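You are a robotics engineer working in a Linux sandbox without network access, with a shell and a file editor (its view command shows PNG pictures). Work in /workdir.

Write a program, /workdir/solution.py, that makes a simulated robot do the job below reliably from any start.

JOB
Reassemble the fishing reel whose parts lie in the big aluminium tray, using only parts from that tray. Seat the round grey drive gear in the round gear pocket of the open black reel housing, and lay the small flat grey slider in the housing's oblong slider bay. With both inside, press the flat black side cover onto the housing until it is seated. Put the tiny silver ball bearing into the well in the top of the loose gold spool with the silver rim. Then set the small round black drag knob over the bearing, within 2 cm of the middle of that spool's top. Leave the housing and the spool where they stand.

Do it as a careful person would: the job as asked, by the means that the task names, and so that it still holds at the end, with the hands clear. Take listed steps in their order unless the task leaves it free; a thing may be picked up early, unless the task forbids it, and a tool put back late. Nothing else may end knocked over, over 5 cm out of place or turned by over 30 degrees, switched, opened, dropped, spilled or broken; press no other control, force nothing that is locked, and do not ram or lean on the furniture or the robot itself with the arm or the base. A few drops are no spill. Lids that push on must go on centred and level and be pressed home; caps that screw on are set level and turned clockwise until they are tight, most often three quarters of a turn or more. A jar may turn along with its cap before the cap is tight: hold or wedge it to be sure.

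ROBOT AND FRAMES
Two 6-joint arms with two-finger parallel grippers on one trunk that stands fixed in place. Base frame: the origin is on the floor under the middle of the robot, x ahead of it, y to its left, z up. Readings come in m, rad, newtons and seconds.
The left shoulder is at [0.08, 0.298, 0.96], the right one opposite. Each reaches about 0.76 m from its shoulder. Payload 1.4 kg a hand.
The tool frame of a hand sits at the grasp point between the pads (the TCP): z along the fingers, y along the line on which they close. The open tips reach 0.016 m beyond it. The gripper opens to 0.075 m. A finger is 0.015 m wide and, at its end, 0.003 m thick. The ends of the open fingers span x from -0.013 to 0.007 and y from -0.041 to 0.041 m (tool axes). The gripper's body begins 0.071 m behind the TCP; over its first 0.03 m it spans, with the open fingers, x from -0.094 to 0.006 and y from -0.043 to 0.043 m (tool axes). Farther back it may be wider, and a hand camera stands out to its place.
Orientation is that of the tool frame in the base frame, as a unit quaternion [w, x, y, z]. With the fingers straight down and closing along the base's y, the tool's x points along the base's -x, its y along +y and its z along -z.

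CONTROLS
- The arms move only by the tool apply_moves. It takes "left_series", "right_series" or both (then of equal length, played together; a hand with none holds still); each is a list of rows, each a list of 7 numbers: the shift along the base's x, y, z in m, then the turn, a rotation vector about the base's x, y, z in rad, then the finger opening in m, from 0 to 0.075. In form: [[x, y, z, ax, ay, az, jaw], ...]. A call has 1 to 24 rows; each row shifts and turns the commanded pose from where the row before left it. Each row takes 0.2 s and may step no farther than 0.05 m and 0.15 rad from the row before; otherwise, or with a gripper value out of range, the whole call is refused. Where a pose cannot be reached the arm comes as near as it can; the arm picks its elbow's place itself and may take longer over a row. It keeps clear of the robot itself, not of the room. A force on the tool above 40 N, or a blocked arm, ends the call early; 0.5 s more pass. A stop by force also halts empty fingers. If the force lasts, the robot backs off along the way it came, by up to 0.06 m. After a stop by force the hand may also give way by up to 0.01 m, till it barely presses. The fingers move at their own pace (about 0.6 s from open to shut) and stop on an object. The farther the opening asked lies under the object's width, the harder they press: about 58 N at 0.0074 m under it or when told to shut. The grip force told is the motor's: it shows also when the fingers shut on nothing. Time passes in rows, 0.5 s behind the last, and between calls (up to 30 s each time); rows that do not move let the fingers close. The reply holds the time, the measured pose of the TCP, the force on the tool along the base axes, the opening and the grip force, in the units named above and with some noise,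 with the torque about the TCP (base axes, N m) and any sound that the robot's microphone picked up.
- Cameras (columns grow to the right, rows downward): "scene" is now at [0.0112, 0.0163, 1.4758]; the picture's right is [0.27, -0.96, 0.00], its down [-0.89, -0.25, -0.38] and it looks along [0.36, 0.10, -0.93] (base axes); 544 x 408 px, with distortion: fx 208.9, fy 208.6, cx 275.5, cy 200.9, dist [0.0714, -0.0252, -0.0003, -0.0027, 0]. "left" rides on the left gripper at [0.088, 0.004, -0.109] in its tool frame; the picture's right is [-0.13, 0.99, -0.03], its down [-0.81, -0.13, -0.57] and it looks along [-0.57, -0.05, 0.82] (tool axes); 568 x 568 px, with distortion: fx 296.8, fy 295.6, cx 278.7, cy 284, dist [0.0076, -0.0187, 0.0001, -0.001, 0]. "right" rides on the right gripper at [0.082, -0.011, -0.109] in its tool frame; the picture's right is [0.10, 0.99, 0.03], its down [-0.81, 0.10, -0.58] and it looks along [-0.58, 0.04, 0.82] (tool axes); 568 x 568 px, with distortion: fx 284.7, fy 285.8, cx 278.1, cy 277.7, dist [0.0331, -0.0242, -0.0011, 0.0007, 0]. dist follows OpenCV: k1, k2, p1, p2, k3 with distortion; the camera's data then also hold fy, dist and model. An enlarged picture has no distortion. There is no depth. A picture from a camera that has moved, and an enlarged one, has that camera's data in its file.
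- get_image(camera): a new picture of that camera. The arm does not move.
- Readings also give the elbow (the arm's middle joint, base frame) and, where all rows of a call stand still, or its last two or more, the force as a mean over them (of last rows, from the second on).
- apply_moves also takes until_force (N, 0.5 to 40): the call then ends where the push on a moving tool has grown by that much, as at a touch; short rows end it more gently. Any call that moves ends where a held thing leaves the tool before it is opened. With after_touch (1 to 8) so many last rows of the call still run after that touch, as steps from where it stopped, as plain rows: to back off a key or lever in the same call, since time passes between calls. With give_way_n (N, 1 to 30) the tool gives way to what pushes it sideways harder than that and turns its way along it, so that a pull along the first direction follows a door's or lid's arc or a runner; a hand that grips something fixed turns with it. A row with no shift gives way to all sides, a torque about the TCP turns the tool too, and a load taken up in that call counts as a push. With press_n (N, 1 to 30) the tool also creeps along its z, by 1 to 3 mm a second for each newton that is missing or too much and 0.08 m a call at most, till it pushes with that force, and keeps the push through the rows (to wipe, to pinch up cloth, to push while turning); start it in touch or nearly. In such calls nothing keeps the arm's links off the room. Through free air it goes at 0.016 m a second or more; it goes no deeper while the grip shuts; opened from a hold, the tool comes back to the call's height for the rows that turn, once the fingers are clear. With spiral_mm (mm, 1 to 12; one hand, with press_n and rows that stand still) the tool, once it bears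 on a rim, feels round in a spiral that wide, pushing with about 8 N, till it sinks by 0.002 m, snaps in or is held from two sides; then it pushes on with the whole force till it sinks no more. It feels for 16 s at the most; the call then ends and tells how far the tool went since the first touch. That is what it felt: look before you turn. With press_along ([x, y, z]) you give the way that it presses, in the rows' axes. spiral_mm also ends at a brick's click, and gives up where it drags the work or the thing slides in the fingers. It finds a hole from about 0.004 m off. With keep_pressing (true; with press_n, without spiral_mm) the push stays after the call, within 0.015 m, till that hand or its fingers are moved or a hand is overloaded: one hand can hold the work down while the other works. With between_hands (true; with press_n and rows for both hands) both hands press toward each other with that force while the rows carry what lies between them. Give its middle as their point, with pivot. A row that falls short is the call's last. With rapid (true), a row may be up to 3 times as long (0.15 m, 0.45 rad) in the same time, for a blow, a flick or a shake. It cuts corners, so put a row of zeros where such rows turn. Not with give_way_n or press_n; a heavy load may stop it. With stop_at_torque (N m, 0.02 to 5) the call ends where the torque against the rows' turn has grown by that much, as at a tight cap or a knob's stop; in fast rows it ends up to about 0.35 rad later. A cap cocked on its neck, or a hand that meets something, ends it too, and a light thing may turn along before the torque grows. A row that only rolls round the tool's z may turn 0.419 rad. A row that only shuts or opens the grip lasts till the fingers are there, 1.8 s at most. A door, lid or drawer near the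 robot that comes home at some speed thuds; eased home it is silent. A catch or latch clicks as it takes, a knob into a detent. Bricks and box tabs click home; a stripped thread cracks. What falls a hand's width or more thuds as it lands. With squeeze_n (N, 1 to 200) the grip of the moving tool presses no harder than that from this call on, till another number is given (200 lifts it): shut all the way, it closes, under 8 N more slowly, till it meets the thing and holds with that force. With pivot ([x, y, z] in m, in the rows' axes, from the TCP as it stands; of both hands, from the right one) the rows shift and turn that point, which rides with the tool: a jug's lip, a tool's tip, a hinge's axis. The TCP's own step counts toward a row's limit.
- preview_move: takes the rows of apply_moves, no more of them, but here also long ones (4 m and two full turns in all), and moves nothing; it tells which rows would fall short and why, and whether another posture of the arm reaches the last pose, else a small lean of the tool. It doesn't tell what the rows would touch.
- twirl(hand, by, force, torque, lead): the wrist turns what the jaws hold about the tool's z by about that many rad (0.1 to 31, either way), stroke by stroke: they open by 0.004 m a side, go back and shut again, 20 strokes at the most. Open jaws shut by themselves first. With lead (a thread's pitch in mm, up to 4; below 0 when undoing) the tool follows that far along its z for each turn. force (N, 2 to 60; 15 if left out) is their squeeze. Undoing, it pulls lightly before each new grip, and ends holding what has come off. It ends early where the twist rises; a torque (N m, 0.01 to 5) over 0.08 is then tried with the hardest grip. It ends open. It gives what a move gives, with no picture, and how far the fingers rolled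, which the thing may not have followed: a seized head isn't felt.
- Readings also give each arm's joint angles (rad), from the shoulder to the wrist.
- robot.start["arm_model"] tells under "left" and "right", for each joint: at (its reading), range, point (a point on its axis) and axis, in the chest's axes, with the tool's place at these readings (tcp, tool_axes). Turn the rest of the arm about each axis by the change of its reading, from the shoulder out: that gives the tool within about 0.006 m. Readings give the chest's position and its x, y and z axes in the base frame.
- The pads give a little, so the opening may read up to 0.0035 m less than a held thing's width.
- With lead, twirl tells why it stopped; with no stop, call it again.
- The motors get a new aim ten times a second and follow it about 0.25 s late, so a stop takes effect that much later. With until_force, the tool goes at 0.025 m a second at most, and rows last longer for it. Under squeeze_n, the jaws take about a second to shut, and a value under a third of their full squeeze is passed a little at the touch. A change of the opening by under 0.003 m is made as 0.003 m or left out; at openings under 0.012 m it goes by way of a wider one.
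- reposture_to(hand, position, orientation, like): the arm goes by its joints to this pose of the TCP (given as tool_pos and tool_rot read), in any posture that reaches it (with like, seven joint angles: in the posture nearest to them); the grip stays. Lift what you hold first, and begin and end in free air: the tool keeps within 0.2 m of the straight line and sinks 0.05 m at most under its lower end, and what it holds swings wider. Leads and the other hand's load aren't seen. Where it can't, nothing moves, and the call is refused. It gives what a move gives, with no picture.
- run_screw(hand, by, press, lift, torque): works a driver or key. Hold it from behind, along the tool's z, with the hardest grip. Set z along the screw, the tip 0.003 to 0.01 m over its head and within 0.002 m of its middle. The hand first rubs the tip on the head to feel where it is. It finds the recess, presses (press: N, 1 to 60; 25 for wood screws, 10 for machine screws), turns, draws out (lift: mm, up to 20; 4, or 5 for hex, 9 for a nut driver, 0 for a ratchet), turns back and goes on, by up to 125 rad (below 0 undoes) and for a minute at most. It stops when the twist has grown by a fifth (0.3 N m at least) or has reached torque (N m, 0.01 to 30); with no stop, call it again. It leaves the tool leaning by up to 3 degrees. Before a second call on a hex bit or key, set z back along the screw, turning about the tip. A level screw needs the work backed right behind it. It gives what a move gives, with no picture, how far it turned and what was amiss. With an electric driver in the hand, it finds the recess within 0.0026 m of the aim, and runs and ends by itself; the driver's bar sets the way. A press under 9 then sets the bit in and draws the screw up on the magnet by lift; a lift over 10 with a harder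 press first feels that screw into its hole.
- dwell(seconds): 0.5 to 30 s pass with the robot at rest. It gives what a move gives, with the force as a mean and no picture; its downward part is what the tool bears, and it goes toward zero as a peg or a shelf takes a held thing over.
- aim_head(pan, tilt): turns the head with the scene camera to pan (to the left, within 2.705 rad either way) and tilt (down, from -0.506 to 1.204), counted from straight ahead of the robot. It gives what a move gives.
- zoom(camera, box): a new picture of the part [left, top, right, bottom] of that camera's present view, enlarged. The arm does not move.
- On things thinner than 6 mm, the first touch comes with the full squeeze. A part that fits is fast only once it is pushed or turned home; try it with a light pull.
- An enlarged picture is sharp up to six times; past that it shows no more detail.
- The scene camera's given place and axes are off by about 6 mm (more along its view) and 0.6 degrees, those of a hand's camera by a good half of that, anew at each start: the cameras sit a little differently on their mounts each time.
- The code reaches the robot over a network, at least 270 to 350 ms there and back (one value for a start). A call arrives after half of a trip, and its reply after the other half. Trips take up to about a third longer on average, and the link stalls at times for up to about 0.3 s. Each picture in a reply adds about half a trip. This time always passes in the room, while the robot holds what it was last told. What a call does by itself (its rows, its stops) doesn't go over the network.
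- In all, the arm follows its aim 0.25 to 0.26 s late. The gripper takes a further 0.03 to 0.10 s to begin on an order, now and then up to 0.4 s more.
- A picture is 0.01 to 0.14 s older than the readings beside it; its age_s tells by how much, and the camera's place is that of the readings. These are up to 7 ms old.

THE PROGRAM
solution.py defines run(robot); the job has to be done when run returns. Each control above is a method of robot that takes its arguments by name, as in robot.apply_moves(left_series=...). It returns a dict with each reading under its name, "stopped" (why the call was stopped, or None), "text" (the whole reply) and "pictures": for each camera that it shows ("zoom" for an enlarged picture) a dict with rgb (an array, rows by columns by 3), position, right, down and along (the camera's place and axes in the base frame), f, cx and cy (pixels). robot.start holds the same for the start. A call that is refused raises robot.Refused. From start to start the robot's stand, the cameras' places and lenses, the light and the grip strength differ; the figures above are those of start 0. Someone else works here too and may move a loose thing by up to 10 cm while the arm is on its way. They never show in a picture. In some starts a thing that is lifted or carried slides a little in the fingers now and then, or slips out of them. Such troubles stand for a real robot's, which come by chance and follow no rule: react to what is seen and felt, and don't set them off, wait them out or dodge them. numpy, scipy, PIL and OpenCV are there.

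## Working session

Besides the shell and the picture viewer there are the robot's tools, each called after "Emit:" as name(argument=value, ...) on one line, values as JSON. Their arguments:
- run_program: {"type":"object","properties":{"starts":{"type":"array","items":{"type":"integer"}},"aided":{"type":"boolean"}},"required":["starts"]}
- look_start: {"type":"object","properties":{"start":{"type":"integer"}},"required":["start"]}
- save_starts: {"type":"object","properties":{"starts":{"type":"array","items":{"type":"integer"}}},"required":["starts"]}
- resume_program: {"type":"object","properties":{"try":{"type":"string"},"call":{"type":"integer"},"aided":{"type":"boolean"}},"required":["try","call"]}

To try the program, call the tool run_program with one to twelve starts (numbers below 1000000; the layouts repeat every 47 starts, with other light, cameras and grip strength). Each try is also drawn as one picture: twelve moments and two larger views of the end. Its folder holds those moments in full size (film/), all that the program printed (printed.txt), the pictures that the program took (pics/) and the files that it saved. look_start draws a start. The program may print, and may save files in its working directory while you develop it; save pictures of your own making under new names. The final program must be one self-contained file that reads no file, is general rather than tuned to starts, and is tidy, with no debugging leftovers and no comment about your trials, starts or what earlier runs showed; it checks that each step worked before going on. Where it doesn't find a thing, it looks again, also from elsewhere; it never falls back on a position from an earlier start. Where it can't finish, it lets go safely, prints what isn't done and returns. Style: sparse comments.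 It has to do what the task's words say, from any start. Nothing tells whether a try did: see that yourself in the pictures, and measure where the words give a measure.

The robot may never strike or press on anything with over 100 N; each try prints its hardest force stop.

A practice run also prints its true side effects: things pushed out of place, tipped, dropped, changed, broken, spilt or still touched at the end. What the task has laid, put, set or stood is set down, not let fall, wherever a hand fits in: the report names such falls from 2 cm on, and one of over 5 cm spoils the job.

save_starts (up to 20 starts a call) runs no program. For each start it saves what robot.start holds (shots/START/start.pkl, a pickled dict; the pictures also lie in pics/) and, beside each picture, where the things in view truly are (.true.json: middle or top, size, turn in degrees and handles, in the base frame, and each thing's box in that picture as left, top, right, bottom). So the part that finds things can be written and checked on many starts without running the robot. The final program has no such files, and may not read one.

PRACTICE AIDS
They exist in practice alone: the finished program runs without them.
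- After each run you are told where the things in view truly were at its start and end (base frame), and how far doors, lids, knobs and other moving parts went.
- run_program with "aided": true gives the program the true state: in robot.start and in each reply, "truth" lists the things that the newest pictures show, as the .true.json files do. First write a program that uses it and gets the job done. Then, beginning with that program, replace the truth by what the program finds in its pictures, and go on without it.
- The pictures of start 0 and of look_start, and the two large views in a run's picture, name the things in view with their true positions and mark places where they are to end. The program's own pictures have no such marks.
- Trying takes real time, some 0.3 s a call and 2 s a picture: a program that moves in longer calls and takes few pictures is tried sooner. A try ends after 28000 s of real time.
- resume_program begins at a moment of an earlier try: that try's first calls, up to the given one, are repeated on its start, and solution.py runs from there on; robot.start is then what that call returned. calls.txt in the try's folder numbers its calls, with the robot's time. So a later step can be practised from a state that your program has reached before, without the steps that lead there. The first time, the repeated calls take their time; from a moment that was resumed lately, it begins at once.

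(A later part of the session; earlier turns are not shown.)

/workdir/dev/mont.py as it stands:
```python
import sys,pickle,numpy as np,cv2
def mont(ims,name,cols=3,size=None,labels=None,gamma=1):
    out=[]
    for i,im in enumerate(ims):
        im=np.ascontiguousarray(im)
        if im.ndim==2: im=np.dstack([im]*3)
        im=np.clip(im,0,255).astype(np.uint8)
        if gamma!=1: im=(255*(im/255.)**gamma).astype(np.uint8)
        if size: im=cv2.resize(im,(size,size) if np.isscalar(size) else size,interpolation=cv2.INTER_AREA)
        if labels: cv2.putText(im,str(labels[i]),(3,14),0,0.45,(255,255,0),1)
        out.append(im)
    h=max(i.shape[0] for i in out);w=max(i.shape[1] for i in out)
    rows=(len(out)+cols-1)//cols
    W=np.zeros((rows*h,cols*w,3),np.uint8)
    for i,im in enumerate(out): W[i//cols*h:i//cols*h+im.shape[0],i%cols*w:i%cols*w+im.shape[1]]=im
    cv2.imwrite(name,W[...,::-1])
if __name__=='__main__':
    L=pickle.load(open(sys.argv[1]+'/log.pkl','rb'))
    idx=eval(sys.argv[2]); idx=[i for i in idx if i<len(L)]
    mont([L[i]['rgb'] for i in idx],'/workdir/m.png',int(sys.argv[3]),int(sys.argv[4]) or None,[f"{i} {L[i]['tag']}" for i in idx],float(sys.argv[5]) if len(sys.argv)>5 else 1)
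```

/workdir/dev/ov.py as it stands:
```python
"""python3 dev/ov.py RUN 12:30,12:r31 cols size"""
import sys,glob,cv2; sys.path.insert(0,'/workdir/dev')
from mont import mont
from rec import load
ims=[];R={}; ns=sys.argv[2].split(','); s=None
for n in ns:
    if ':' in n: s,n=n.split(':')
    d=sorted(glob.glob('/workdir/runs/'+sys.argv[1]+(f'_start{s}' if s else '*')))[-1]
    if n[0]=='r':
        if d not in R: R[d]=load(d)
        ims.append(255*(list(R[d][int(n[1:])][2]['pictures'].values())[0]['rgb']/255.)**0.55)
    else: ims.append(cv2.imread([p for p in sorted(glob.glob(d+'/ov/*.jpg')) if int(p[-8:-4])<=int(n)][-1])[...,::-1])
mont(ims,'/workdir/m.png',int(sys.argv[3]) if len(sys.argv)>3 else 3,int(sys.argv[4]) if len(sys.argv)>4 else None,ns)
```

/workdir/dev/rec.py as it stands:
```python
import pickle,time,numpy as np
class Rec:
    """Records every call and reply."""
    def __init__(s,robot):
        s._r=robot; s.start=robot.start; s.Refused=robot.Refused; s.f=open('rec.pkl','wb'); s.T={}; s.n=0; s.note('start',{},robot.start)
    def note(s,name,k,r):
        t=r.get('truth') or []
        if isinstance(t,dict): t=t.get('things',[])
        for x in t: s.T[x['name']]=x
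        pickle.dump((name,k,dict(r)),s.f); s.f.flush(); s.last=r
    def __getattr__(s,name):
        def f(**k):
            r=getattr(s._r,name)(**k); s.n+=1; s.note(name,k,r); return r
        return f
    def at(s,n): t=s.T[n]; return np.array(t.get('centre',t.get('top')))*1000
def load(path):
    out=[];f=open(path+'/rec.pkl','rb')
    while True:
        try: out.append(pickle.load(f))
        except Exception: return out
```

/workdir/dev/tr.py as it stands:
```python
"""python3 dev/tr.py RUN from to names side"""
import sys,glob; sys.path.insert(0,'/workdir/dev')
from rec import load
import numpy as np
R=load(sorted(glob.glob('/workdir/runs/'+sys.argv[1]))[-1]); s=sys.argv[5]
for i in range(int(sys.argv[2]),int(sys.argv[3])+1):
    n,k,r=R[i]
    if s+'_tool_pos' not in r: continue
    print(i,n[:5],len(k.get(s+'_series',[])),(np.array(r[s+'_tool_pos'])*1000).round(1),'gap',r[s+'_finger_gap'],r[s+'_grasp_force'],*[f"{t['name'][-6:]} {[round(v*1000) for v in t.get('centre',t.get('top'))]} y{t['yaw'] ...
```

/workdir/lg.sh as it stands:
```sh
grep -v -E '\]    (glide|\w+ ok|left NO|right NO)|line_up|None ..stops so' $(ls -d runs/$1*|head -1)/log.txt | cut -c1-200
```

Emit:
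run_program(starts=[0,1,2,5,6,7], aided=true)

```text
start 0: the program ran to its end; ended at 895 s after 219 calls; force stops 0; side effects: none; picture: runs/030_start0/film.png
truly, at the start (base frame, m): main drive gear middle [0.505, -0.013, 0.774], turned 64.0 degrees; gear pocket top [0.474, 0.145, 0.768], turned -111.0 degrees; oscillation slider middle [0.489, 0.099, 0.769], turned -97.0 degrees; slider bay top [0.481, 0.161, 0.773], turned -111.0 degrees; open reel housing middle [0.451, 0.138, 0.774], turned -111.0 degrees; large ball bearing middle [0.312, 0.066, 0.767], turned -108.0 degrees; gold spool well top [0.31, 0.19, 0.788], turned -85.0 degrees; loose drag knob middle [0.374, 0.118, 0.77], turned -159.0 degrees; gold spool middle [0.31, 0.19, 0.781], turned -85.0 degrees; green handled pliers handle middle [0.365, -0.287, 0.768], turned to 0.0 degrees (shut 0.0, open 32.0); green handled pliers middle [0.374, -0.276, 0.768], turned 180.0 degrees; fresh tissue middle [0.499, -0.433, 0.802], its own corners [[0.548, -0.378, 0.803], [0.428, -0.412, 0.805], [0.45, -0.487, 0.79], [0.57, -0.454, 0.793]], 100% lying open; small blue pliers handle middle [0.386, -0.246, 0.767], turned to -0.0 degrees (shut 0.0, open 32.0); striped tissue pack middle [0.496, -0.403, 0.781]; small blue pliers middle [0.396, -0.237, 0.767], turned 173.0 degrees; claw hammer middle [0.455, -0.316, 0.774], turned -153.0 degrees
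truly, at the end (base frame, m): main drive gear middle [0.472, 0.146, 0.776], turned 118.0 degrees; gear pocket top [0.473, 0.146, 0.768], turned -111.0 degrees; oscillation slider middle [0.486, 0.146, 0.78], turned -110.0 degrees; slider bay top [0.48, 0.162, 0.773], turned -111.0 degrees; open reel housing middle [0.45, 0.139, 0.774], turned -111.0 degrees; large ball bearing middle [0.312, 0.066, 0.767], turned -108.0 degrees; gold spool well top [0.31, 0.19, 0.788], turned -85.0 degrees; loose drag knob middle [0.374, 0.118, 0.77], turned -159.0 degrees; gold spool middle [0.31, 0.19, 0.781], turned -85.0 degrees; green handled pliers handle middle [0.365, -0.287, 0.768], turned to 0.0 degrees (shut 0.0, open 32.0); green handled pliers middle [0.374, -0.276, 0.768], turned 180.0 degrees; small blue pliers handle middle [0.386, -0.246, 0.767], turned to -0.0 degrees (shut 0.0, open 32.0); small blue pliers middle [0.396, -0.237, 0.767], turned 173.0 degrees; yellow lined reel crank middle [0.464, 0.288, 0.776], turned to 0.0 degrees (shut 0.0, open 360.0); stubby screwdriver middle [0.353, -0.17, 0.775], turned 159.0 degrees; claw hammer middle [0.455, -0.316, 0.774], turned -153.0 degrees
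truly, parts that move: green handled pliers handle turns from 0 (shut) to 32 (open) degrees: 0 at the start, 0 to 0 on the way, 0 at the end; small blue pliers handle turns from 0 (shut) to 32 (open) degrees: -0 at the start, -0 to -0 on the way, -0 at the end; yellow lined reel crank turns from 0 (shut) to 360 (open) degrees: 0 at the start, 0 to 0 on the way, 0 at the end; blue banded reel crank turns from 0 (shut) to 360 (open) degrees: 0 at the start, 0 to 0 on the way, 0 at the end
Setback: DROPPED gear 0.17.
Setback: DROPPED slider 0.79.
Setback: the slider was not found.
Setback: the slider was not found.
Setback: the slider was not found.
Setback: the slider was not found.
Setback: the slider was not found.
Setback: the slider was not found.
Not done, these parts are not fitted: slider, cover, bearing, knob

start 1: the program ran to its end; ended at 1635 s after 644 calls; force stops 0; side effects: none; picture: runs/030_start1/film.png
truly, at the start (base frame, m): main drive gear middle [0.585, -0.085, 0.762], turned -57.0 degrees; gear pocket top [0.56, 0.073, 0.756], turned -114.0 degrees; oscillation slider middle [0.574, 0.027, 0.758], turned -100.0 degrees; slider bay top [0.569, 0.089, 0.761], turned -114.0 degrees; open reel housing middle [0.538, 0.068, 0.762], turned -114.0 degrees; large ball bearing middle [0.394, -0.003, 0.756], turned -84.0 degrees; gold spool well top [0.399, 0.126, 0.777], turned -88.0 degrees; loose drag knob middle [0.458, 0.055, 0.759], turned 129.0 degrees; gold spool middle [0.399, 0.126, 0.77], turned -88.0 degrees; green handled pliers handle middle [0.42, -0.363, 0.756], turned to 0.0 degrees (shut 0.0, open 32.0); green handled pliers middle [0.429, -0.352, 0.756], turned -179.0 degrees; small blue pliers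 handle middle [0.455, -0.314, 0.755], turned to 0.0 degrees (shut 0.0, open 32.0); reel side cover middle [0.408, 0.05, 0.758], turned -88.0 degrees; small blue pliers middle [0.465, -0.305, 0.755], turned 171.0 degrees; stubby screwdriver middle [0.428, -0.249, 0.763], turned -174.0 degrees; folded used tissue middle [0.481, 0.123, 0.756], its own corners [[0.474, 0.155, 0.754], [0.471, 0.154, 0.754], [0.471, 0.154, 0.755], [0.474, 0.155, 0.755]], 29% lying open
truly, at the end (base frame, m): main drive gear middle [0.535, 0.1, 0.765], turned 30.0 degrees; gear pocket top [0.535, 0.101, 0.756], turned -84.0 degrees; oscillation slider middle [0.533, 0.125, 0.765], turned -81.0 degrees; slider bay top [0.535, 0.119, 0.761], turned -84.0 degrees; open reel housing middle [0.518, 0.085, 0.762], turned -84.0 degrees; large ball bearing middle [0.4, -0.001, 0.756], turned -85.0 degrees; gold spool well top [0.409, 0.127, 0.777], turned -89.0 degrees; loose drag knob middle [0.463, 0.056, 0.759], turned 131.0 degrees; gold spool middle [0.409, 0.127, 0.77], turned -90.0 degrees; green handled pliers middle [0.429, -0.352, 0.756], turned -179.0 degrees; green handled pliers handle middle [0.42, -0.363, 0.756], turned to 0.0 degrees (shut 0.0, open 32.0); stubby screwdriver middle [0.428, -0.249, 0.763], turned -174.0 degrees; small blue pliers handle middle [0.455, -0.314, 0.755], turned to 0.0 degrees (shut 0.0, open 32.0); small blue pliers middle [0.465, -0.305, 0.755], turned 171.0 degrees; sandpaper strip middle [0.38, -0.15, 0.754], turned -65.0 degrees; sandpaper strip middle [0.382, -0.142, 0.754], turned -58.0 degrees
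truly, parts that move: green handled pliers handle turns from 0 (shut) to 32 (open) degrees: 0 at the start, 0 to 0 on the way, 0 at the end; small blue pliers handle turns from 0 (shut) to 32 (open) degrees: 0 at the start, 0 to 0 on the way, 0 at the end; blue banded reel crank turns from 0 (shut) to 360 (open) degrees: 0 at the start, 0 to 0 on the way, 0 at the end; multitool handle turns from 42 (shut) to 0 (open) degrees: 0 at the start, 0 to 0 on the way, 0 at the end; yellow lined reel crank turns from 0 (shut) to 360 (open) degrees: 0 at the start, 0 to 0 on the way, 0 at the end
Setback: DROPPED gear 0.45.
Setback: DROPPED slider 0.21.
Setback: on a closer look the slider is in place.
Setback: the housing is not where it was expected.
Setback: the slider is not where it was expected.
Setback: the fingers do not get down to the gear.
Setback: the housing came along with the gear.
Setback: DROPPED cover 0.82.
Setback: on a closer look the cover is in place.
Setback: the right camera does not see the parts.
Setback: the slider was not found.
Setback: the left camera does not see the parts.
Setback: the left camera does not see the parts.
Setback: the left camera does not see the parts.
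Not done, these parts are not fitted: slider, cover, bearing, knob

start 2: the program ran to its end; ended at 892 s after 366 calls; force stops 1, the hardest at 40 N; side effects: none; picture: runs/030_start2/film.png
truly, at the start (base frame, m): main drive gear middle [0.509, -0.072, 0.763], turned -59.0 degrees; gear pocket top [0.483, 0.087, 0.757], turned -113.0 degrees; oscillation slider middle [0.503, 0.013, 0.759], turned -96.0 degrees; slider bay top [0.491, 0.103, 0.762], turned -113.0 degrees; open reel housing middle [0.46, 0.081, 0.763], turned -113.0 degrees; large ball bearing middle [0.319, 0.012, 0.756], turned -84.0 degrees; gold spool well top [0.321, 0.137, 0.778], turned -87.0 degrees; loose drag knob middle [0.383, 0.063, 0.759], turned 109.0 degrees; gold spool middle [0.321, 0.137, 0.771], turned -87.0 degrees; fresh tissue middle [0.489, -0.492, 0.791], its own corners [[0.54, -0.438, 0.792], [0.419, -0.468, 0.794], [0.438, -0.544, 0.78], [0.559, -0.515, 0.782]], 100% lying open; striped tissue pack middle [0.486, -0.461, 0.77]; green handled pliers handle middle [0.354, -0.355, 0.757], turned to 0.0 degrees (shut 0.0, open 32.0); green handled pliers middle [0.36, -0.342, 0.757], turned -170.0 degrees; claw hammer middle [0.449, -0.373, 0.763], turned -155.0 degrees; small blue pliers handle middle [0.396, -0.306, 0.756], turned to 0.0 degrees (shut 0.0, open 32.0); small blue pliers middle [0.407, -0.298, 0.756], turned 170.0 degrees
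truly, at the end (base frame, m): main drive gear middle [0.478, 0.084, 0.765], turned 11.0 degrees; gear pocket top [0.478, 0.084, 0.757], turned -115.0 degrees; slider bay top [0.486, 0.1, 0.762], turned -115.0 degrees; open reel housing middle [0.455, 0.079, 0.763], turned -115.0 degrees; large ball bearing middle [0.322, 0.138, 0.78], turned -66.0 degrees; gold spool well top [0.322, 0.137, 0.778], turned -87.0 degrees; loose drag knob middle [0.321, 0.137, 0.791], turned 74.0 degrees; gold spool middle [0.322, 0.137, 0.771], turned -87.0 degrees; green handled pliers middle [0.36, -0.342, 0.757], turned -170.0 degrees; green handled pliers handle middle [0.354, -0.355, 0.757], turned to 0.0 degrees (shut 0.0, open 32.0); stubby screwdriver middle [0.368, -0.237, 0.764], turned -175.0 degrees; small blue pliers handle middle [0.396, -0.306, 0.756], turned to 0.0 degrees (shut 0.0, open 32.0); small blue pliers middle [0.407, -0.298, 0.756], turned 170.0 degrees; bottle cap middle [0.576, -0.278, 0.959], turned -87.0 degrees; claw hammer middle [0.449, -0.373, 0.763], turned -155.0 degrees; ring spanner middle [0.472, -0.296, 0.754], turned 167.0 degrees
truly, parts that move: green handled pliers handle turns from 0 (shut) to 32 (open) degrees: 0 at the start, 0 to 0 on the way, 0 at the end; small blue pliers handle turns from 0 (shut) to 32 (open) degrees: 0 at the start, 0 to 0 on the way, 0 at the end; yellow lined reel crank turns from 0 (shut) to 360 (open) degrees: 0 at the start, 0 to 0 on the way, 0 at the end; blue banded reel crank turns from 0 (shut) to 360 (open) degrees: 0 at the start, 0 to 0 on the way, 0 at the end; multitool handle turns from 42 (shut) to 0 (open) degrees: 0.2 at the start, 0.2 to 0.2 on the way, 0.2 at the end
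Setback: DROPPED gear 0.53.
Setback: DROPPED slider 0.75.
Setback: DROPPED cover 0.24.
Setback: DROPPED bearing 0.18.
Setback: DROPPED knob 0.54.
The reel is assembled.

start 5: the program ran to its end; ended at 683 s after 292 calls; force stops 0; side effects: none; picture: runs/030_start5/film.png
truly, at the start (base frame, m): main drive gear middle [0.489, -0.043, 0.779], turned 63.0 degrees; gear pocket top [0.466, 0.116, 0.773], turned -115.0 degrees; oscillation slider middle [0.479, 0.07, 0.775], turned -92.0 degrees; slider bay top [0.474, 0.132, 0.778], turned -115.0 degrees; open reel housing middle [0.443, 0.11, 0.779], turned -115.0 degrees; large ball bearing middle [0.298, 0.042, 0.772], turned 64.0 degrees; gold spool well top [0.305, 0.169, 0.794], turned -88.0 degrees; loose drag knob middle [0.363, 0.091, 0.775], turned -85.0 degrees; gold spool middle [0.305, 0.169, 0.787], turned -89.0 degrees; green handled pliers handle middle [0.328, -0.331, 0.773], turned to 0.0 degrees (shut 0.0, open 32.0); green handled pliers middle [0.334, -0.318, 0.773], turned -165.0 degrees; folded used tissue middle [0.387, 0.166, 0.773], its own corners [[0.38, 0.198, 0.771], [0.377, 0.198, 0.771], [0.377, 0.197, 0.772], [0.38, 0.198, 0.772]], 29% lying open; fresh tissue middle [0.461, -0.463, 0.807], its own corners [[0.513, -0.41, 0.808], [0.391, -0.437, 0.81], [0.408, -0.514, 0.796], [0.53, -0.487, 0.798]], 100% lying open; yellow lined reel crank middle [0.464, 0.259, 0.782], turned to 0.0 degrees (shut 0.0, open 360.0); striped tissue pack middle [0.458, -0.432, 0.786]; reel side cover middle [0.313, 0.094, 0.775], turned -89.0 degrees
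truly, at the end (base frame, m): main drive gear middle [0.465, 0.113, 0.781], turned 139.0 degrees; gear pocket top [0.465, 0.113, 0.773], turned -116.0 degrees; slider bay top [0.474, 0.129, 0.778], turned -116.0 degrees; open reel housing middle [0.442, 0.108, 0.779], turned -116.0 degrees; large ball bearing middle [0.305, 0.164, 0.796], turned 83.0 degrees; gold spool well top [0.305, 0.169, 0.794], turned -89.0 degrees; loose drag knob middle [0.306, 0.17, 0.807], turned -139.0 degrees; gold spool middle [0.305, 0.169, 0.787], turned -89.0 degrees; green handled pliers handle middle [0.328, -0.331, 0.773], turned to 0.0 degrees (shut 0.0, open 32.0); green handled pliers middle [0.334, -0.318, 0.773], turned -165.0 degrees; small blue pliers handle middle [0.372, -0.275, 0.772], turned to 0.0 degrees (shut 0.0, open 32.0); small blue pliers middle [0.382, -0.267, 0.772], turned 169.0 degrees; bottle cap middle [0.552, -0.25, 0.975], turned -89.0 degrees; claw hammer middle [0.423, -0.343, 0.779], turned -156.0 degrees; stubby screwdriver middle [0.344, -0.179, 0.78], turned -170.0 degrees; fresh tissue middle [0.461, -0.463, 0.807], its own corners [[0.513, -0.41, 0.808], [0.391, -0.437, 0.81], [0.408, -0.514, 0.796], [0.53, -0.487, 0.798]], 100% lying open
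truly, parts that move: green handled pliers handle turns from 0 (shut) to 32 (open) degrees: 0 at the start, 0 to 0 on the way, 0 at the end; yellow lined reel crank turns from 0 (shut) to 360 (open) degrees: 0 at the start, 0 to 0 on the way, 0 at the end; small blue pliers handle turns from 0 (shut) to 32 (open) degrees: 0 at the start, 0 to 0 on the way, 0 at the end; blue banded reel crank turns from 0 (shut) to 360 (open) degrees: 0 at the start, 0 to 0 on the way, 0 at the end
Setback: DROPPED gear 0.59.
Setback: DROPPED slider 0.70.
Setback: DROPPED cover 0.54.
Setback: DROPPED bearing 0.97.
Setback: DROPPED knob 0.88.
The reel is assembled.

start 6: the program ran to its end; ended at 970 s after 379 calls; force stops 0; side effects: none; picture: runs/030_start6/film.png
truly, at the start (base frame, m): main drive gear middle [0.565, -0.131, 0.777], turned -29.0 degrees; gear pocket top [0.56, 0.029, 0.771], turned -121.0 degrees; oscillation slider middle [0.567, -0.018, 0.773], turned -68.0 degrees; slider bay top [0.57, 0.044, 0.776], turned -121.0 degrees; open reel housing middle [0.536, 0.026, 0.777], turned -121.0 degrees; large ball bearing middle [0.389, -0.026, 0.771], turned -71.0 degrees; gold spool well top [0.406, 0.1, 0.792], turned -95.0 degrees; loose drag knob middle [0.457, 0.019, 0.774], turned 103.0 degrees; gold spool middle [0.406, 0.1, 0.785], turned -95.0 degrees; reel side cover middle [0.405, 0.024, 0.773], turned -95.0 degrees; folded used tissue middle [0.487, 0.087, 0.771], its own corners [[0.483, 0.121, 0.769], [0.481, 0.12, 0.769], [0.48, 0.12, 0.77], [0.484, 0.12, 0.77]], 29% lying open; green handled pliers handle middle [0.382, -0.379, 0.771], turned to 0.0 degrees (shut 0.0, open 32.0); greasy tissue shred middle [0.375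, -0.06, 0.772], turned -135.0 degrees; green handled pliers middle [0.393, -0.37, 0.771], turned 171.0 degrees; greasy tissue shred middle [0.436, -0.045, 0.772], turned -177.0 degrees; aluminium work tray middle [0.466, -0.03, 0.779], turned -95.0 degrees
truly, at the end (base frame, m): main drive gear middle [0.56, 0.029, 0.78], turned 3.0 degrees; gear pocket top [0.56, 0.029, 0.771], turned -121.0 degrees; slider bay top [0.571, 0.044, 0.776], turned -121.0 degrees; open reel housing middle [0.537, 0.026, 0.777], turned -121.0 degrees; large ball bearing middle [0.408, 0.1, 0.794], turned -57.0 degrees; gold spool well top [0.406, 0.101, 0.792], turned -95.0 degrees; loose drag knob middle [0.407, 0.1, 0.806], turned 109.0 degrees; gold spool middle [0.406, 0.101, 0.785], turned -95.0 degrees; green handled pliers middle [0.393, -0.37, 0.771], turned 171.0 degrees; green handled pliers handle middle [0.382, -0.379, 0.771], turned to 0.0 degrees (shut 0.0, open 32.0); stubby screwdriver middle [0.388, -0.264, 0.778], turned 157.0 degrees; small blue pliers handle middle [0.423, -0.349, 0.771], turned to 0.0 degrees (shut 0.0, open 32.0); small blue pliers middle [0.434, -0.342, 0.77], turned 163.0 degrees; sandpaper strip middle [0.351, -0.172, 0.769], turned -69.0 degrees; sandpaper strip middle [0.363, -0.169, 0.769], turned -124.0 degrees; sandpaper strip middle [0.354, -0.165, 0.769], turned -63.0 degrees
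truly, parts that move: green handled pliers handle turns from 0 (shut) to 32 (open) degrees: 0 at the start, 0 to 0 on the way, 0 at the end; small blue pliers handle turns from 0 (shut) to 32 (open) degrees: 0 at the start, 0 to 0 on the way, 0 at the end; blue banded reel crank turns from 0 (shut) to 360 (open) degrees: 0 at the start, 0 to 0 on the way, 0 at the end; multitool handle turns from 42 (shut) to 0 (open) degrees: 0 at the start, 0 to 0 on the way, 0 at the end
Setback: DROPPED gear 0.31.
Setback: DROPPED slider 0.58.
Setback: the slider was not found.
Setback: DROPPED cover 0.46.
Setback: DROPPED bearing 1.00.
Setback: DROPPED knob 0.21.
Setback: the fingers did not close on the knob.
Setback: the fingers did not close on the knob.
The reel is assembled.

start 7: the program ran to its end; ended at 1125 s after 504 calls; force stops 0; side effects: none; picture: runs/030_start7/film.png
truly, at the start (base frame, m): main drive gear middle [0.512, -0.073, 0.763], turned 108.0 degrees; gear pocket top [0.482, 0.085, 0.757], turned -112.0 degrees; oscillation slider middle [0.497, 0.039, 0.759], turned -52.0 degrees; slider bay top [0.49, 0.101, 0.762], turned -112.0 degrees; open reel housing middle [0.459, 0.078, 0.763], turned -112.0 degrees; large ball bearing middle [0.313, 0.004, 0.757], turned 105.0 degrees; gold spool well top [0.319, 0.131, 0.778], turned -86.0 degrees; loose drag knob middle [0.382, 0.059, 0.76], turned -69.0 degrees; gold spool middle [0.319, 0.131, 0.771], turned -86.0 degrees; yellow lined reel crank middle [0.474, 0.228, 0.766], turned to 0.0 degrees (shut 0.0, open 360.0); fresh tissue middle [0.502, -0.494, 0.791], its own corners [[0.551, -0.439, 0.792], [0.431, -0.471, 0.794], [0.452, -0.547, 0.78], [0.572, -0.515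, 0.782]], 100% lying open; yellow lined reel middle [0.54, 0.262, 0.801], turned 74.0 degrees; medium flat screwdriver bit middle [0.478, 0.182, 0.758], turned 143.0 degrees; striped tissue pack middle [0.498, -0.463, 0.77]; folded used tissue middle [0.401, 0.131, 0.757], its own corners [[0.393, 0.163, 0.755], [0.39, 0.162, 0.755], [0.39, 0.162, 0.756], [0.393, 0.162, 0.756]], 29% lying open; large cross screwdriver bit middle [0.486, 0.157, 0.758], turned -172.0 degrees
truly, at the end (base frame, m): main drive gear middle [0.481, 0.084, 0.766], turned 160.0 degrees; gear pocket top [0.481, 0.083, 0.757], turned -113.0 degrees; slider bay top [0.489, 0.1, 0.762], turned -113.0 degrees; open reel housing middle [0.458, 0.077, 0.763], turned -113.0 degrees; large ball bearing middle [0.322, 0.143, 0.78], turned 89.0 degrees; gold spool well top [0.323, 0.141, 0.778], turned -82.0 degrees; loose drag knob middle [0.326, 0.137, 0.792], turned -61.0 degrees; gold spool middle [0.323, 0.141, 0.771], turned -83.0 degrees; green handled pliers middle [0.378, -0.335, 0.757], turned 179.0 degrees; green handled pliers handle middle [0.369, -0.346, 0.757], turned to 0.0 degrees (shut 0.0, open 32.0); stubby screwdriver middle [0.37, -0.219, 0.764], turned -152.0 degrees; small blue pliers handle middle [0.405, -0.31, 0.756], turned to 0.0 degrees (shut 0.0, open 32.0); small blue pliers middle [0.415, -0.301, 0.756], turned 172.0 degrees; bottle cap middle [0.584, -0.278, 0.959], turned -86.0 degrees; claw hammer middle [0.458, -0.376, 0.763], turned -154.0 degrees; ring spanner middle [0.48, -0.298, 0.754], turned 169.0 degrees
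truly, parts that move: yellow lined reel crank turns from 0 (shut) to 360 (open) degrees: 0 at the start, 0 to 0 on the way, 0 at the end; green handled pliers handle turns from 0 (shut) to 32 (open) degrees: 0 at the start, 0 to 0 on the way, 0 at the end; small blue pliers handle turns from 0 (shut) to 32 (open) degrees: 0 at the start, 0 to 0 on the way, 0 at the end; blue banded reel crank turns from 0 (shut) to 360 (open) degrees: 0 at the start, 0 to 0 on the way, 0 at the end; multitool handle turns from 42 (shut) to 0 (open) degrees: 0 at the start, 0 to 0 on the way, 0 at the end
Setback: DROPPED gear 0.38.
Setback: DROPPED slider 0.99.
Setback: DROPPED cover 0.92.
Setback: DROPPED bearing 0.76.
Setback: the fingers do not get down to the bearing.
Setback: the bearing is not where it was expected.
Setback: DROPPED knob 0.34.
Setback: the knob is not where it was expected.
The reel is assembled.
```

```bash
cd /workdir && sh lg.sh 030_start1 | awk -F'[][]' '$2>=105 && $2<=215' | grep -v -E 'knob|bearing|spool|cover|bring|advance|let_go' | sed -E 's/ +/ /g; s/mid \[[^]]*\] yaw/yaw/'| cut -c1-165 | head -60
```

```text
[109] S spot in tool [10.1 2.2 25.4] tips 15.5 gap 25.2
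[116] S spot in tool [ 9.5 1.3 24.8] tips 14.7 gap 25.2
[123] housing NO sc 0.40 sh 0.32 d [-3.4 -2.3 0.6 -0.2 -0.5 -0.3]
[123] S spot in tool [ 7.5 -0.5 22.7] tips 11.8 gap 25.2
[126] S spot in tool [ 4.5 3. 14.5] tips 3.3 gap 25.2
[129] S spot in tool [ 7.5 -0.4 22.2] tips 11.4 gap 25.2
[131] S spot in tool [ 5.4 1. 13.8] tips 3.2 gap 25.2
[134] S spot in tool [ 5.4 -0.9 20.8] tips 9.1 gap 25.2
[139] slider MOVED sc 0.50 sh 1.00 d [ 2.5 2. 0.7 0.6 -0.4 0. ]
[139] S spot in tool [ 0.2 -0.4 16.8] tips 3.0 gap 25.2
[145] S spot in tool [ 4.7 0.4 19.2] tips 7.3 gap 25.2
[152] S spot in tool [ 4.7 -0.6 20.3] tips 8.3 gap 25.2
[154] S spot in tool [ 1.6 -1.5 14.7] tips 2.0 gap 25.2
[156] S spot in tool [ 1.7 -0.3 14.7] tips 1.9 gap 20.0
[158] S spot in tool [ 1.7 -0.3 14.6] tips 1.9 gap 20.0
[158] place slider t=845
[161] S slider at [-18.8 5.6 28.7] yaw 0.3 tilt 0.4 | true mid [-19.2 4.6 33.6] yaw 0 tilt 1 base [558. 79. 753.4] -107.0
[165] S slider at [-19.1 2.5 20.6] yaw -0.2 tilt 0.3 | true mid [-19.3 1.4 25.6] yaw 0 tilt 1 base [558. 79. 753.4] -107.0
[165] release slider t=861
[168] S slider at [-19.3 2. 7.2] yaw -2.8 tilt 1.9 | true mid [-19.3 1.4 11.6] yaw 0 tilt 0 base [558. 79. 753.4] -107.0
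[172] housing MOVED sc 0.80 sh 1.00 d [-3.4 -3. -0. -0.3 0.1 0. ]
[172] slider MOVED sc 0.64 sh 0.88 d [ -1.3 1.4 -1.1 -11. -7.4 0.7]
[172] R True housing gear at [0.6 0.2 3.3] yaw 117.2 tilt 0.4 | true mid [ 1. 0.3 11.6] yaw 72 tilt 0 base [558. 79. 753.4] -107.0
[172] R False housing slider at [-20. 2.4 7.5] yaw -1.4 tilt 14.3 | true mid [-19.3 1.4 11.6] yaw 0 tilt 0 base [558. 79. 753.4] -107.0
[172] plan slider t=877
[172] plan 88.5 left housing [-18.5 1.5] [ 32. -18.5 -17.1]
[172] pick slider t=884
[176] S slider at [-19.7 2. 7.9] yaw -4.2 tilt 12.6 | true mid [-19.3 1.4 11.6] yaw 0 tilt 0 base [558. 79. 753.4] -107.0
[178] slider MOVED sc 0.62 sh 0.65 d [ 0.6 -0.5 -0.6 7.9 6.1 1.8]
[178] S slider at [-19.1 1.3 7.5] yaw -3.1 tilt 2.8 | true mid [-19.3 1.4 11.6] yaw 0 tilt 0 base [558. 79. 753.4] -107.0
[178] PRINT Setback: on a closer look the slider is in place.
[183] slider MOVED sc 0.63 sh 0.90 d [ -1.3 1.8 -0.9 -10.1 -7.4 1. ]
[183] R True housing gear at [0.7 0.2 3.4] yaw 117.1 tilt 0.3 | true mid [ 1. 0.3 11.6] yaw 72 tilt 0 base [558. 79. 753.4] -107.0
[183] R False housing slider at [-19.8 2.1 8.1] yaw -1.3 tilt 14.8 | true mid [-19.3 1.4 11.6] yaw 0 tilt 0 base [558. 79. 753.4] -107.0
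[183] plan slider t=909
[183] plan 85.1 left housing [-18.5 1.5] [ 32. -18.4 -17.2]
[183] pick slider t=915
[187] slider MOVED sc 0.57 sh 0.82 d [ 0.6 2.7 -2.2 -1.5 -1.7 -12.1]
[187] S slider at [-18.9 3.8 6.1] yaw -12.9 tilt 17.0 | true mid [-19.3 1.4 11.6] yaw 0 tilt 0 base [558. 79. 753.4] -107.0
[189] S slider at [-19.2 2.6 7.7] yaw -12.7 tilt 17.0 | true mid [-19.3 1.4 11.6] yaw 0 tilt 0 base [558. 79. 753.4] -107.0
[196] S slider at [-19.3 2.5 7.9] yaw -12.7 tilt 16.9 | true mid [-19.3 1.4 11.6] yaw 0 tilt 0 base [558. 79. 753.4] -107.0
[203] S slider at [-19.2 2.4 7.9] yaw -12.8 tilt 16.7 | true mid [-19.3 1.4 11.6] yaw 0 tilt 0 base [558. 79. 753.4] -107.0
[210] slider MOVED sc 0.40 sh 0.57 d [ 0.8 5.6 -2.7 1.2 2.6 0.8]
[210] S slider at [-17.3 5.4 5.7] yaw -12.5 tilt 14.2 | true mid [-19.3 1.4 11.6] yaw 0 tilt 0 base [559. 80. 753.4] -107.0
```

```bash
cd /workdir && grep -E '^\[(168|172|176|178|183|187)\] .*(slider|gear|housing) (ok|NO|MOVED)' runs/030_start1/log.txt | sed -E 's/ +/ /g'; python3 dev/tr.py 030_start1 84 172 'gear pocket' left | awk '{k=$(NF-4) $(NF-3) $(NF-1); if(k!=p) print; p=k}'; grep '  plan' runs/030_start1/log.txt | head -5; python3 dev/ov.py 030 1:116,1:131,1:172,1:187 2 620
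```

```text
[168] housing ok sc 0.85 sh 0.95 d [ 0. 0. 0. -0. -0.1 -0. ]
[168] slider ok sc 0.60 sh 0.64 d [-0.2 -0.7 -0.3 -0.9 -1.8 -2.8]
[172] housing MOVED sc 0.80 sh 1.00 d [-3.4 -3. -0. -0.3 0.1 0. ]
[172] gear ok sc 0.82 sh 0.47 d [ 0.2 -0.5 0.1 0. -0.4 -0.5]
[172] slider MOVED sc 0.64 sh 0.88 d [ -1.3 1.4 -1.1 -11. -7.4 0.7]
[176] housing ok sc 0.91 sh 1.00 d [ 2.9 -0.3 1.9 -0.1 0.1 -0.2]
[176] slider ok sc 0.44 sh 0.83 d [ 0.4 -0.1 -0.2 1.4 1.7 -3.6]
[178] housing ok sc 0.90 sh 1.00 d [ 1.2 -0. -2.2 -0.5 -0. 0.2]
[178] slider MOVED sc 0.62 sh 0.65 d [ 0.6 -0.5 -0.6 7.9 6.1 1.8]
[183] housing ok sc 0.80 sh 1.00 d [-0.2 -0. -0. -0.1 -0. 0.1]
[183] gear ok sc 0.83 sh 0.46 d [ 0.2 -0.3 0.1 -0.1 -0.3 -0.6]
[183] slider MOVED sc 0.63 sh 0.90 d [ -1.3 1.8 -0.9 -10.1 -7.4 1. ]
[187] housing ok sc 0.91 sh 1.00 d [ 2. -1. 1.8 -0.1 -0. -0.3]
[187] slider MOVED sc 0.57 sh 0.82 d [ 0.6 2.7 -2.2 -1.5 -1.7 -12.1]
85 apply 8 [576.1  29.7 790.6] gap 0.02 22.1 pocket [560, 73, 756] y-114 tNone
103 apply 8 [578.3  38.2 784.1] gap 0.0252 0.1 pocket [561, 73, 756] y-113 tNone
105 apply 5 [578.2  39.2 783.2] gap 0.0252 0.1 pocket [561, 73, 756] y-112 tNone
110 apply 5 [580.4  39.  782.1] gap 0.0252 0.0 pocket [561, 72, 758] y-110 tNone
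111 apply 5 [579.7  39.1 782.8] gap 0.0252 0.0 pocket [562, 72, 756] y-109 tNone
112 apply 5 [579.3  39.5 783. ] gap 0.0252 0.0 pocket [562, 73, 756] y-109 tNone
115 apply 5 [578.9  40.3 782.5] gap 0.0252 0.0 pocket [561, 74, 756] y-109 tNone
117 apply 5 [578.5  40.4 782.6] gap 0.0252 0.0 pocket [561, 74, 756] y-108 tNone
118 apply 5 [578.2  40.6 779.9] gap 0.0252 0.2 pocket [562, 75, 756] y-105 tNone
121 apply 5 [576.5  41.5 780.3] gap 0.0252 0.2 pocket [562, 76, 756] y-105 tNone
127 apply 6 [580.3  42.6 781.1] gap 0.0252 0.0 pocket [561, 77, 756] y-104 tNone
132 apply 6 [577.5  39.5 774.1] gap 0.0252 0.1 pocket [560, 78, 756] y-104 tNone
133 apply 5 [577.1  39.3 776.7] gap 0.0252 0.0 pocket [560, 78, 756] y-105 tNone
136 apply 6 [577.7  38.5 771.8] gap 0.0252 0.1 pocket [559, 78, 756] y-105 tNone
137 apply 6 [575.8  38.6 770.6] gap 0.0252 0.0 pocket [558, 79, 756] y-107 tNone
[8]   plan 6.2 right housing [0. 0.] [32.   7.4 37.3]
[36]   plan 6.1 right housing [0. 0.] [32.  29.2 37. ]
[69]   plan 5.2 left housing [-18.5   1.5] [ 32.   -9.5 -23.1]
[96]   plan 21.6 left housing [-18.5   1.5] [ 32.   15.5 -23.8]
[172]   plan 88.5 left housing [-18.5   1.5] [ 32.  -18.5 -17.1]
```

View /workdir/m.png

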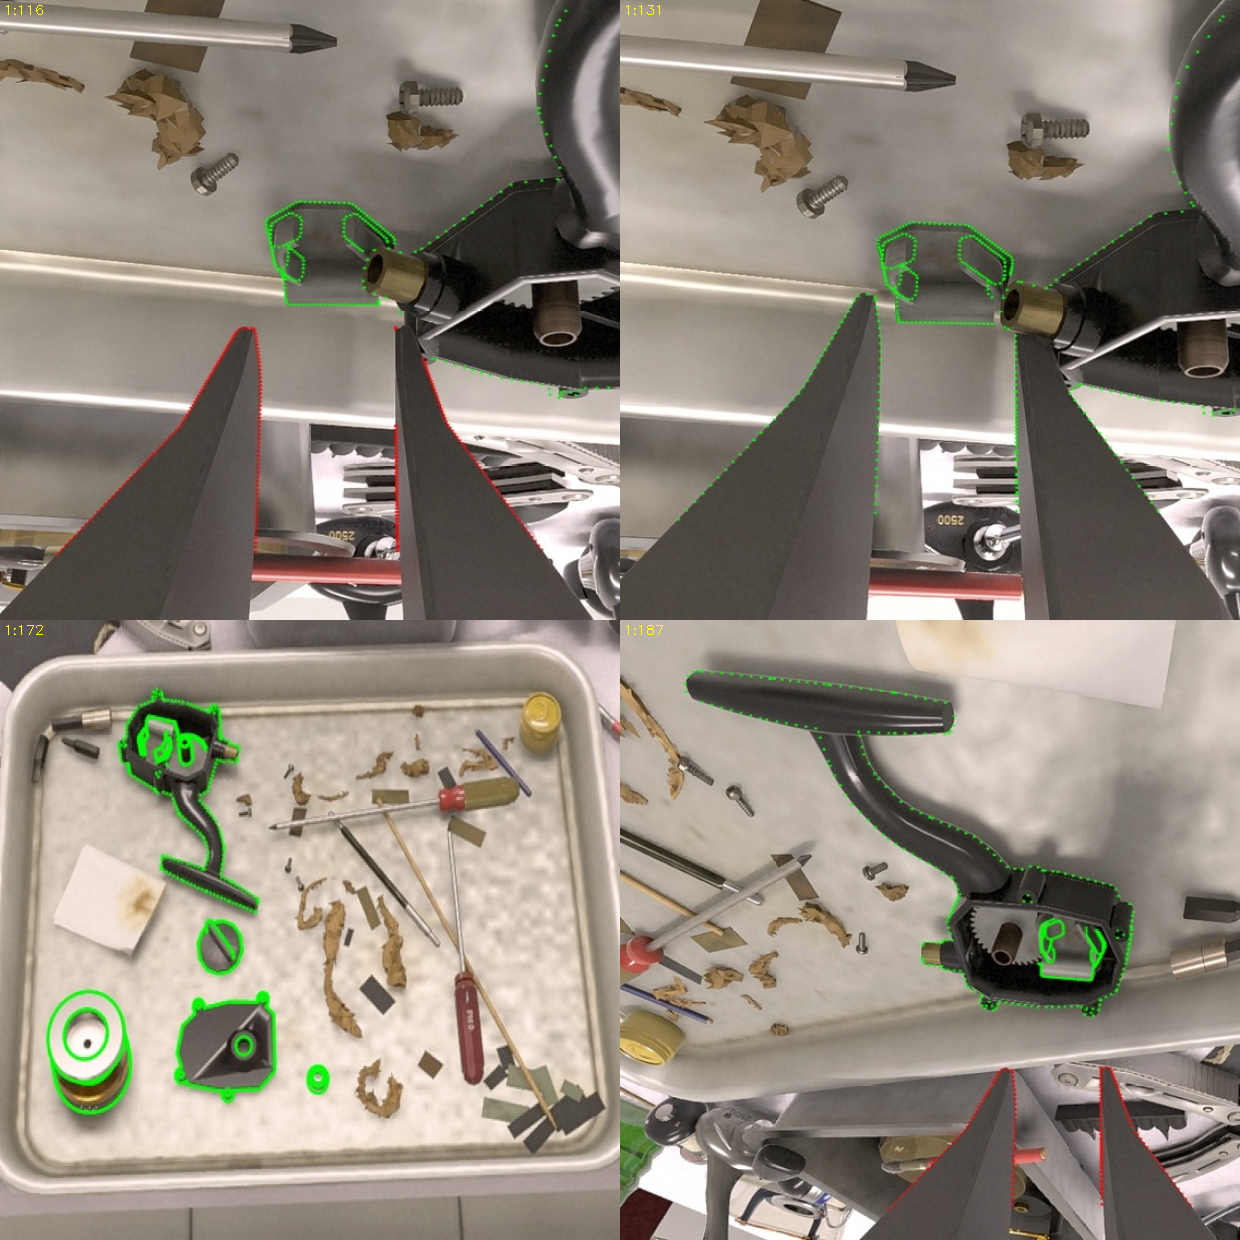

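```bash
cd /workdir && for d in runs/028* runs/030*; do echo -n "${d#runs/} ok $(grep -cE '(left|right) ok' $d/log.txt) low $(awk '($2=="left"||$2=="right")&&$3=="NO"&&$5<=0.55' $d/log.txt | wc -l) gate $(awk '($2=="left"||$2=="right")&&$3=="NO"&&$5>0.55' $d/log.txt | wc -l); "; done; echo; grep -E '^\[(116|187)\] +left' runs/030_start1/log.txt; grep -n PRINT runs/030_start[67]/log.txt | cut -c10-100 | grep -v DROPP; python3 dev/ov.py 030 0:r$(grep -m1 'slider unknown' runs/030_start0/log.txt | tr -d '[' | cut -d']' -f1),6:r$(grep -m1 'slider unknown' runs/030_start6/log.txt | tr -d '[' | cut -d']' -f1),6:$(grep -m1 'close on the knob' runs/030_start6/log.txt | tr -d '[' | cut -d']' -f1),7:$(grep -m1 'down to the bearing' runs/030_start7/log.txt | tr -d '[' | cut -d']' -f1),7:$(grep -m1 'bearing is not' runs/030_start7/log.txt | tr -d '[' | cut -d']' -f1),7:$(grep -m1 'knob is not' runs/030_start7/log.txt | tr -d '[' | cut -d']' -f1) 3 480
```

```text
028_start11 ok 47 low 4 gate 0; 028_start12 ok 42 low 9 gate 0; 028_start16 ok 50 low 3 gate 0; 028_start21 ok 48 low 10 gate 0; 028_start26 ok 44 low 5 gate 0; 028_start9 ok 51 low 4 gate 0; 030_start0 ok 26 low 4 gate 0; 030_start1 ok 65 low 18 gate 0; 030_start2 ok 82 low 6 gate 0; 030_start5 ok 60 low 11 gate 0; 030_start6 ok 61 low 21 gate 0; 030_start7 ok 98 low 4 gate 0; 
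[116]    left NO sc 0.41 sh 0.37 d [ 0.1 -0.  -0.2 -0.1 -0.1 -0.3]
[187]    left NO sc 0.43 sh 0.39 d [-0.1 -0.1  0.  -0.   0.1 -0.1]
start6/log.txt:244:[119] PRINT Setback: the slider was not found.
start6/log.txt:657:[306] PRINT Setback: the fingers did not close on the knob.
start6/log.txt:708:[332] PRINT Setback: the fingers did not close on the knob.
start6/log.txt:803:[379] PRINT The reel is assembled.
start7/log.txt:693:[370] PRINT Setback: the fingers do not get down to the bearing.
start7/log.txt:723:[385] PRINT Setback: the bearing is not where it was expected.
start7/log.txt:960:[497] PRINT Setback: the knob is not where it was expected.
start7/log.txt:975:[504] PRINT The reel is assembled.
```

View /workdir/m.png

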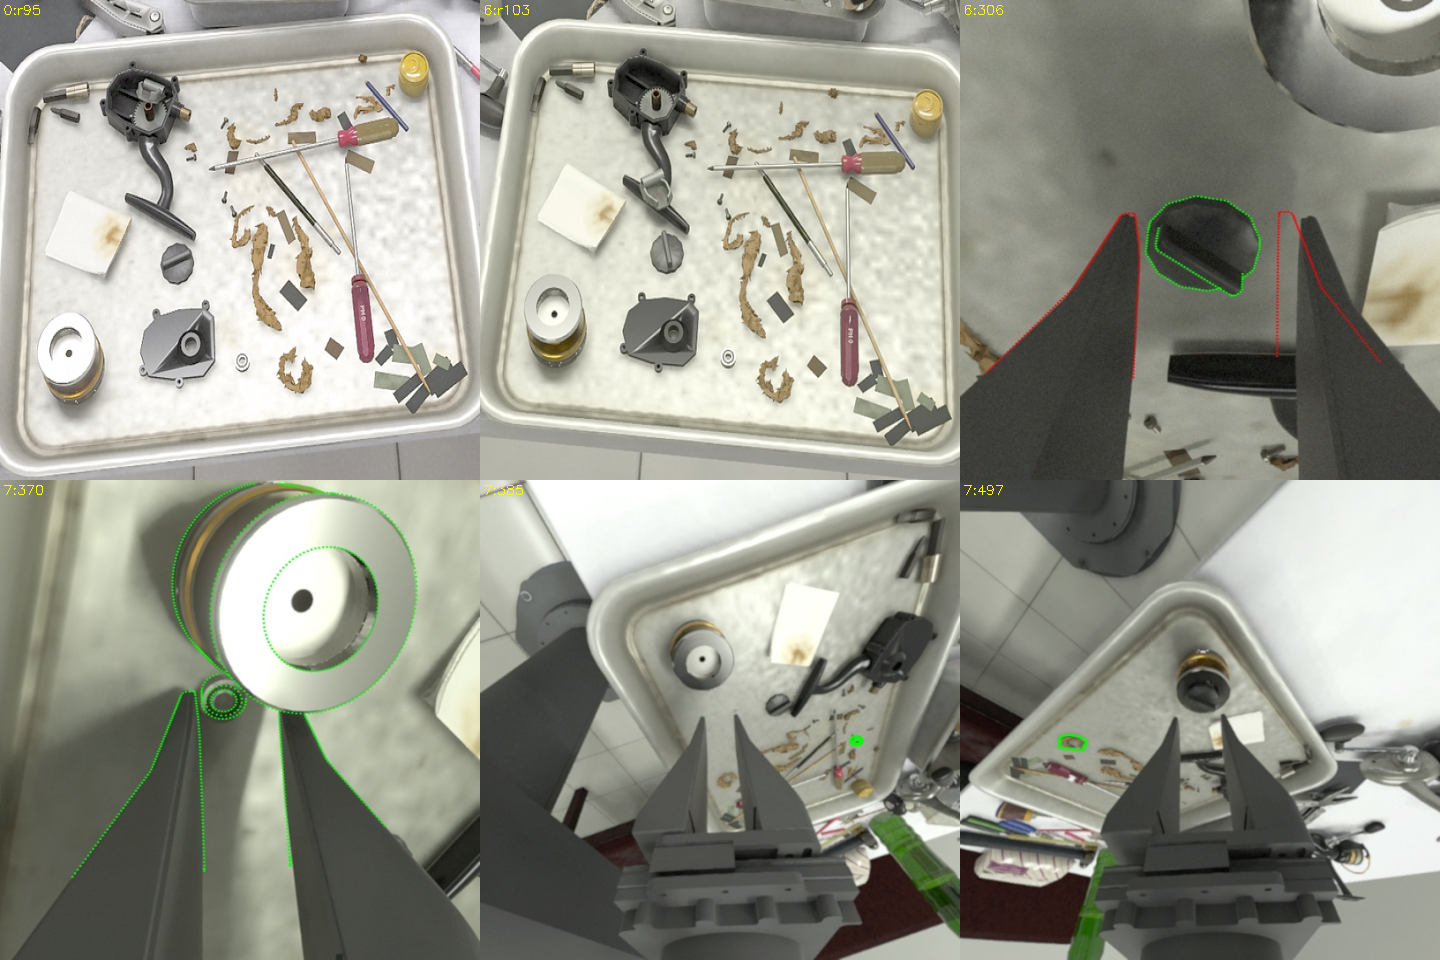

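```bash
cd /workdir && python3 dev/tr.py 030_start6 292 310 'drag knob' left | cut -c1-110; grep -E '^\[(29[0-9]|30[0-6])\] +(left|knob)' runs/030_start6/log.txt | sed -E 's/ +/ /g' | tail -8;  sh lg.sh 030_start7 | awk -F'[][]' '$2>=486 && $2<=504' | grep -v 'R True hous' | sed -E 's/ +/ /g; s/mid \[[^]]*\] yaw/yaw/'| cut -c1-165; grep -E '^\[(48[0-9]|49[0-6])\] +(knob)' runs/030_start7/log.txt | sed -E 's/ +/ /g'
```

```text
293 apply 10 [ 265.6  175.7 1009.1] gap 0.0596 0.1 g knob [445, 36, 774] y104 t0
294 apply 10 [447.4  61.2 892.3] gap 0.0596 0.0 g knob [445, 36, 774] y104 t0
297 apply 7 [436.1  45.6 852.9] gap 0.0325 0.1 g knob [445, 36, 774] y104 t0
299 apply 7 [437.5  44.9 825.1] gap 0.0325 0.1 g knob [445, 36, 774] y104 t0
301 apply 7 [436.   45.8 811.2] gap 0.0325 0.0 g knob [445, 36, 774] y104 t0
302 apply 5 [437.6  44.7 811.6] gap 0.0325 0.0 g knob [445, 36, 774] y104 t0
304 apply 8 [435.4  46.2 797.7] gap 0.0325 0.1 g knob [445, 36, 774] y104 t0
306 apply 8 [435.4  46.5 797. ] gap 0.0 43.6 g knob [445, 36, 774] y104 t0
307 apply 3 [435.4  46.5 797. ] gap 0.0 43.6 g knob [445, 36, 774] y104 t0
308 apply 10 [435.4  47.8 840.2] gap 0.0 44.1 g knob [445, 36, 774] y104 t0
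309 apply 8 [435.6  48.2 868.9] gap 0.0 43.6 g knob [445, 36, 774] y104 t0
310 apply 11 [ 262.3  166.4 1008.7] gap 0.0 43.4 g knob [445, 36, 774] y104 t0
[298] left ok sc 0.58 sh 0.25 d [-0.3 1.5 -0.1 0.2 0.3 -0.8]
[298] knob ok sc 0.74 sh 1.00 d [-0.6 0. 0.7 -0.2 0.2 -0.2]
[300] left NO sc 0.35 sh 0.31 d [ 0. 0.1 -0. 0.3 0.2 -0.7]
[300] knob ok sc 0.75 sh 1.00 d [-0.3 -0.2 0.6 0. 0.3 -0.1]
[303] left NO sc 0.41 sh 0.32 d [ 0.3 0.2 -0.3 0.3 0.1 -0.6]
[303] knob ok sc 0.77 sh 1.00 d [ 0.1 -0.2 1. 0. 0.1 -0.1]
[305] left NO sc 0.35 sh 0.34 d [ 0.1 0.1 -0.2 0.2 0.2 -0.7]
[305] knob ok sc 0.86 sh 1.00 d [-0.2 -0.7 0.2 0. 0.2 0.1]
[488] S knob at [-0.9 0.6 38.2] yaw -62.1 tilt 0.3 | true mid [ 0. 0. 41.1] yaw 22 tilt 2 base [322. 138. 754.9] -83.0
[493] release knob t=4841
[496] knob NO sc 0.44 sh 1.00 d [ 4.4 1.7 1.9 -8.6 16.7 12.2]
[496] knob NO sc 0.43 sh 0.90 d [ 6.2 2.6 -0.5 -7.5 16.4 14.4]
[497] S knob at [ -17.6 -163.1 2.7] yaw -60.1 tilt 17.0 | true mid [ 3. -4. 37.1] yaw 22 tilt 0 base [323. 141. 754.9] -83.0
[497] PRINT Setback: the knob is not where it was expected.
[497] let_go t=4873
[500] advance t=4882
[504] knob NO sc 0.33 sh 1.00 d [ 6.5 0.5 -0.1 -0.9 2.6 -7. ]
[504] knob NO sc 0.45 sh 1.00 d [ 4.9 -0.3 1.9 2.3 10.6 -10.5]
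[504] R True spool bearing at [-1.4 2. 22.6] yaw -29.0 tilt 6.1 | true mid [-1. 2. 25.1] yaw 172 tilt 0 base [323. 141. 754.9] -83.0
[504] R True spool knob at [ 3.8 -2.9 30.5] yaw -60.4 tilt 2.1 | true mid [ 3. -4. 37.1] yaw 22 tilt 0 base [323. 141. 754.9] -83.0
[504] PRINT The reel is assembled.
[504] END t=4901
[480] knob ok sc 0.88 sh 0.79 d [-0.4 -0.2 0.8 0.1 0.8 0.8]
[482] knob ok sc 0.89 sh 0.79 d [-0.4 -0.2 0.5 0.1 0.2 0.1]
[485] knob ok sc 0.71 sh 0.79 d [-0.5 -0.2 0.7 0. 0.1 0. ]
[488] knob ok sc 0.75 sh 0.79 d [-0.6 -0.3 0.7 -0. 0. -0. ]
[496] knob NO sc 0.44 sh 1.00 d [ 4.4 1.7 1.9 -8.6 16.7 12.2]
[496] knob NO sc 0.43 sh 0.90 d [ 6.2 2.6 -0.5 -7.5 16.4 14.4]
```

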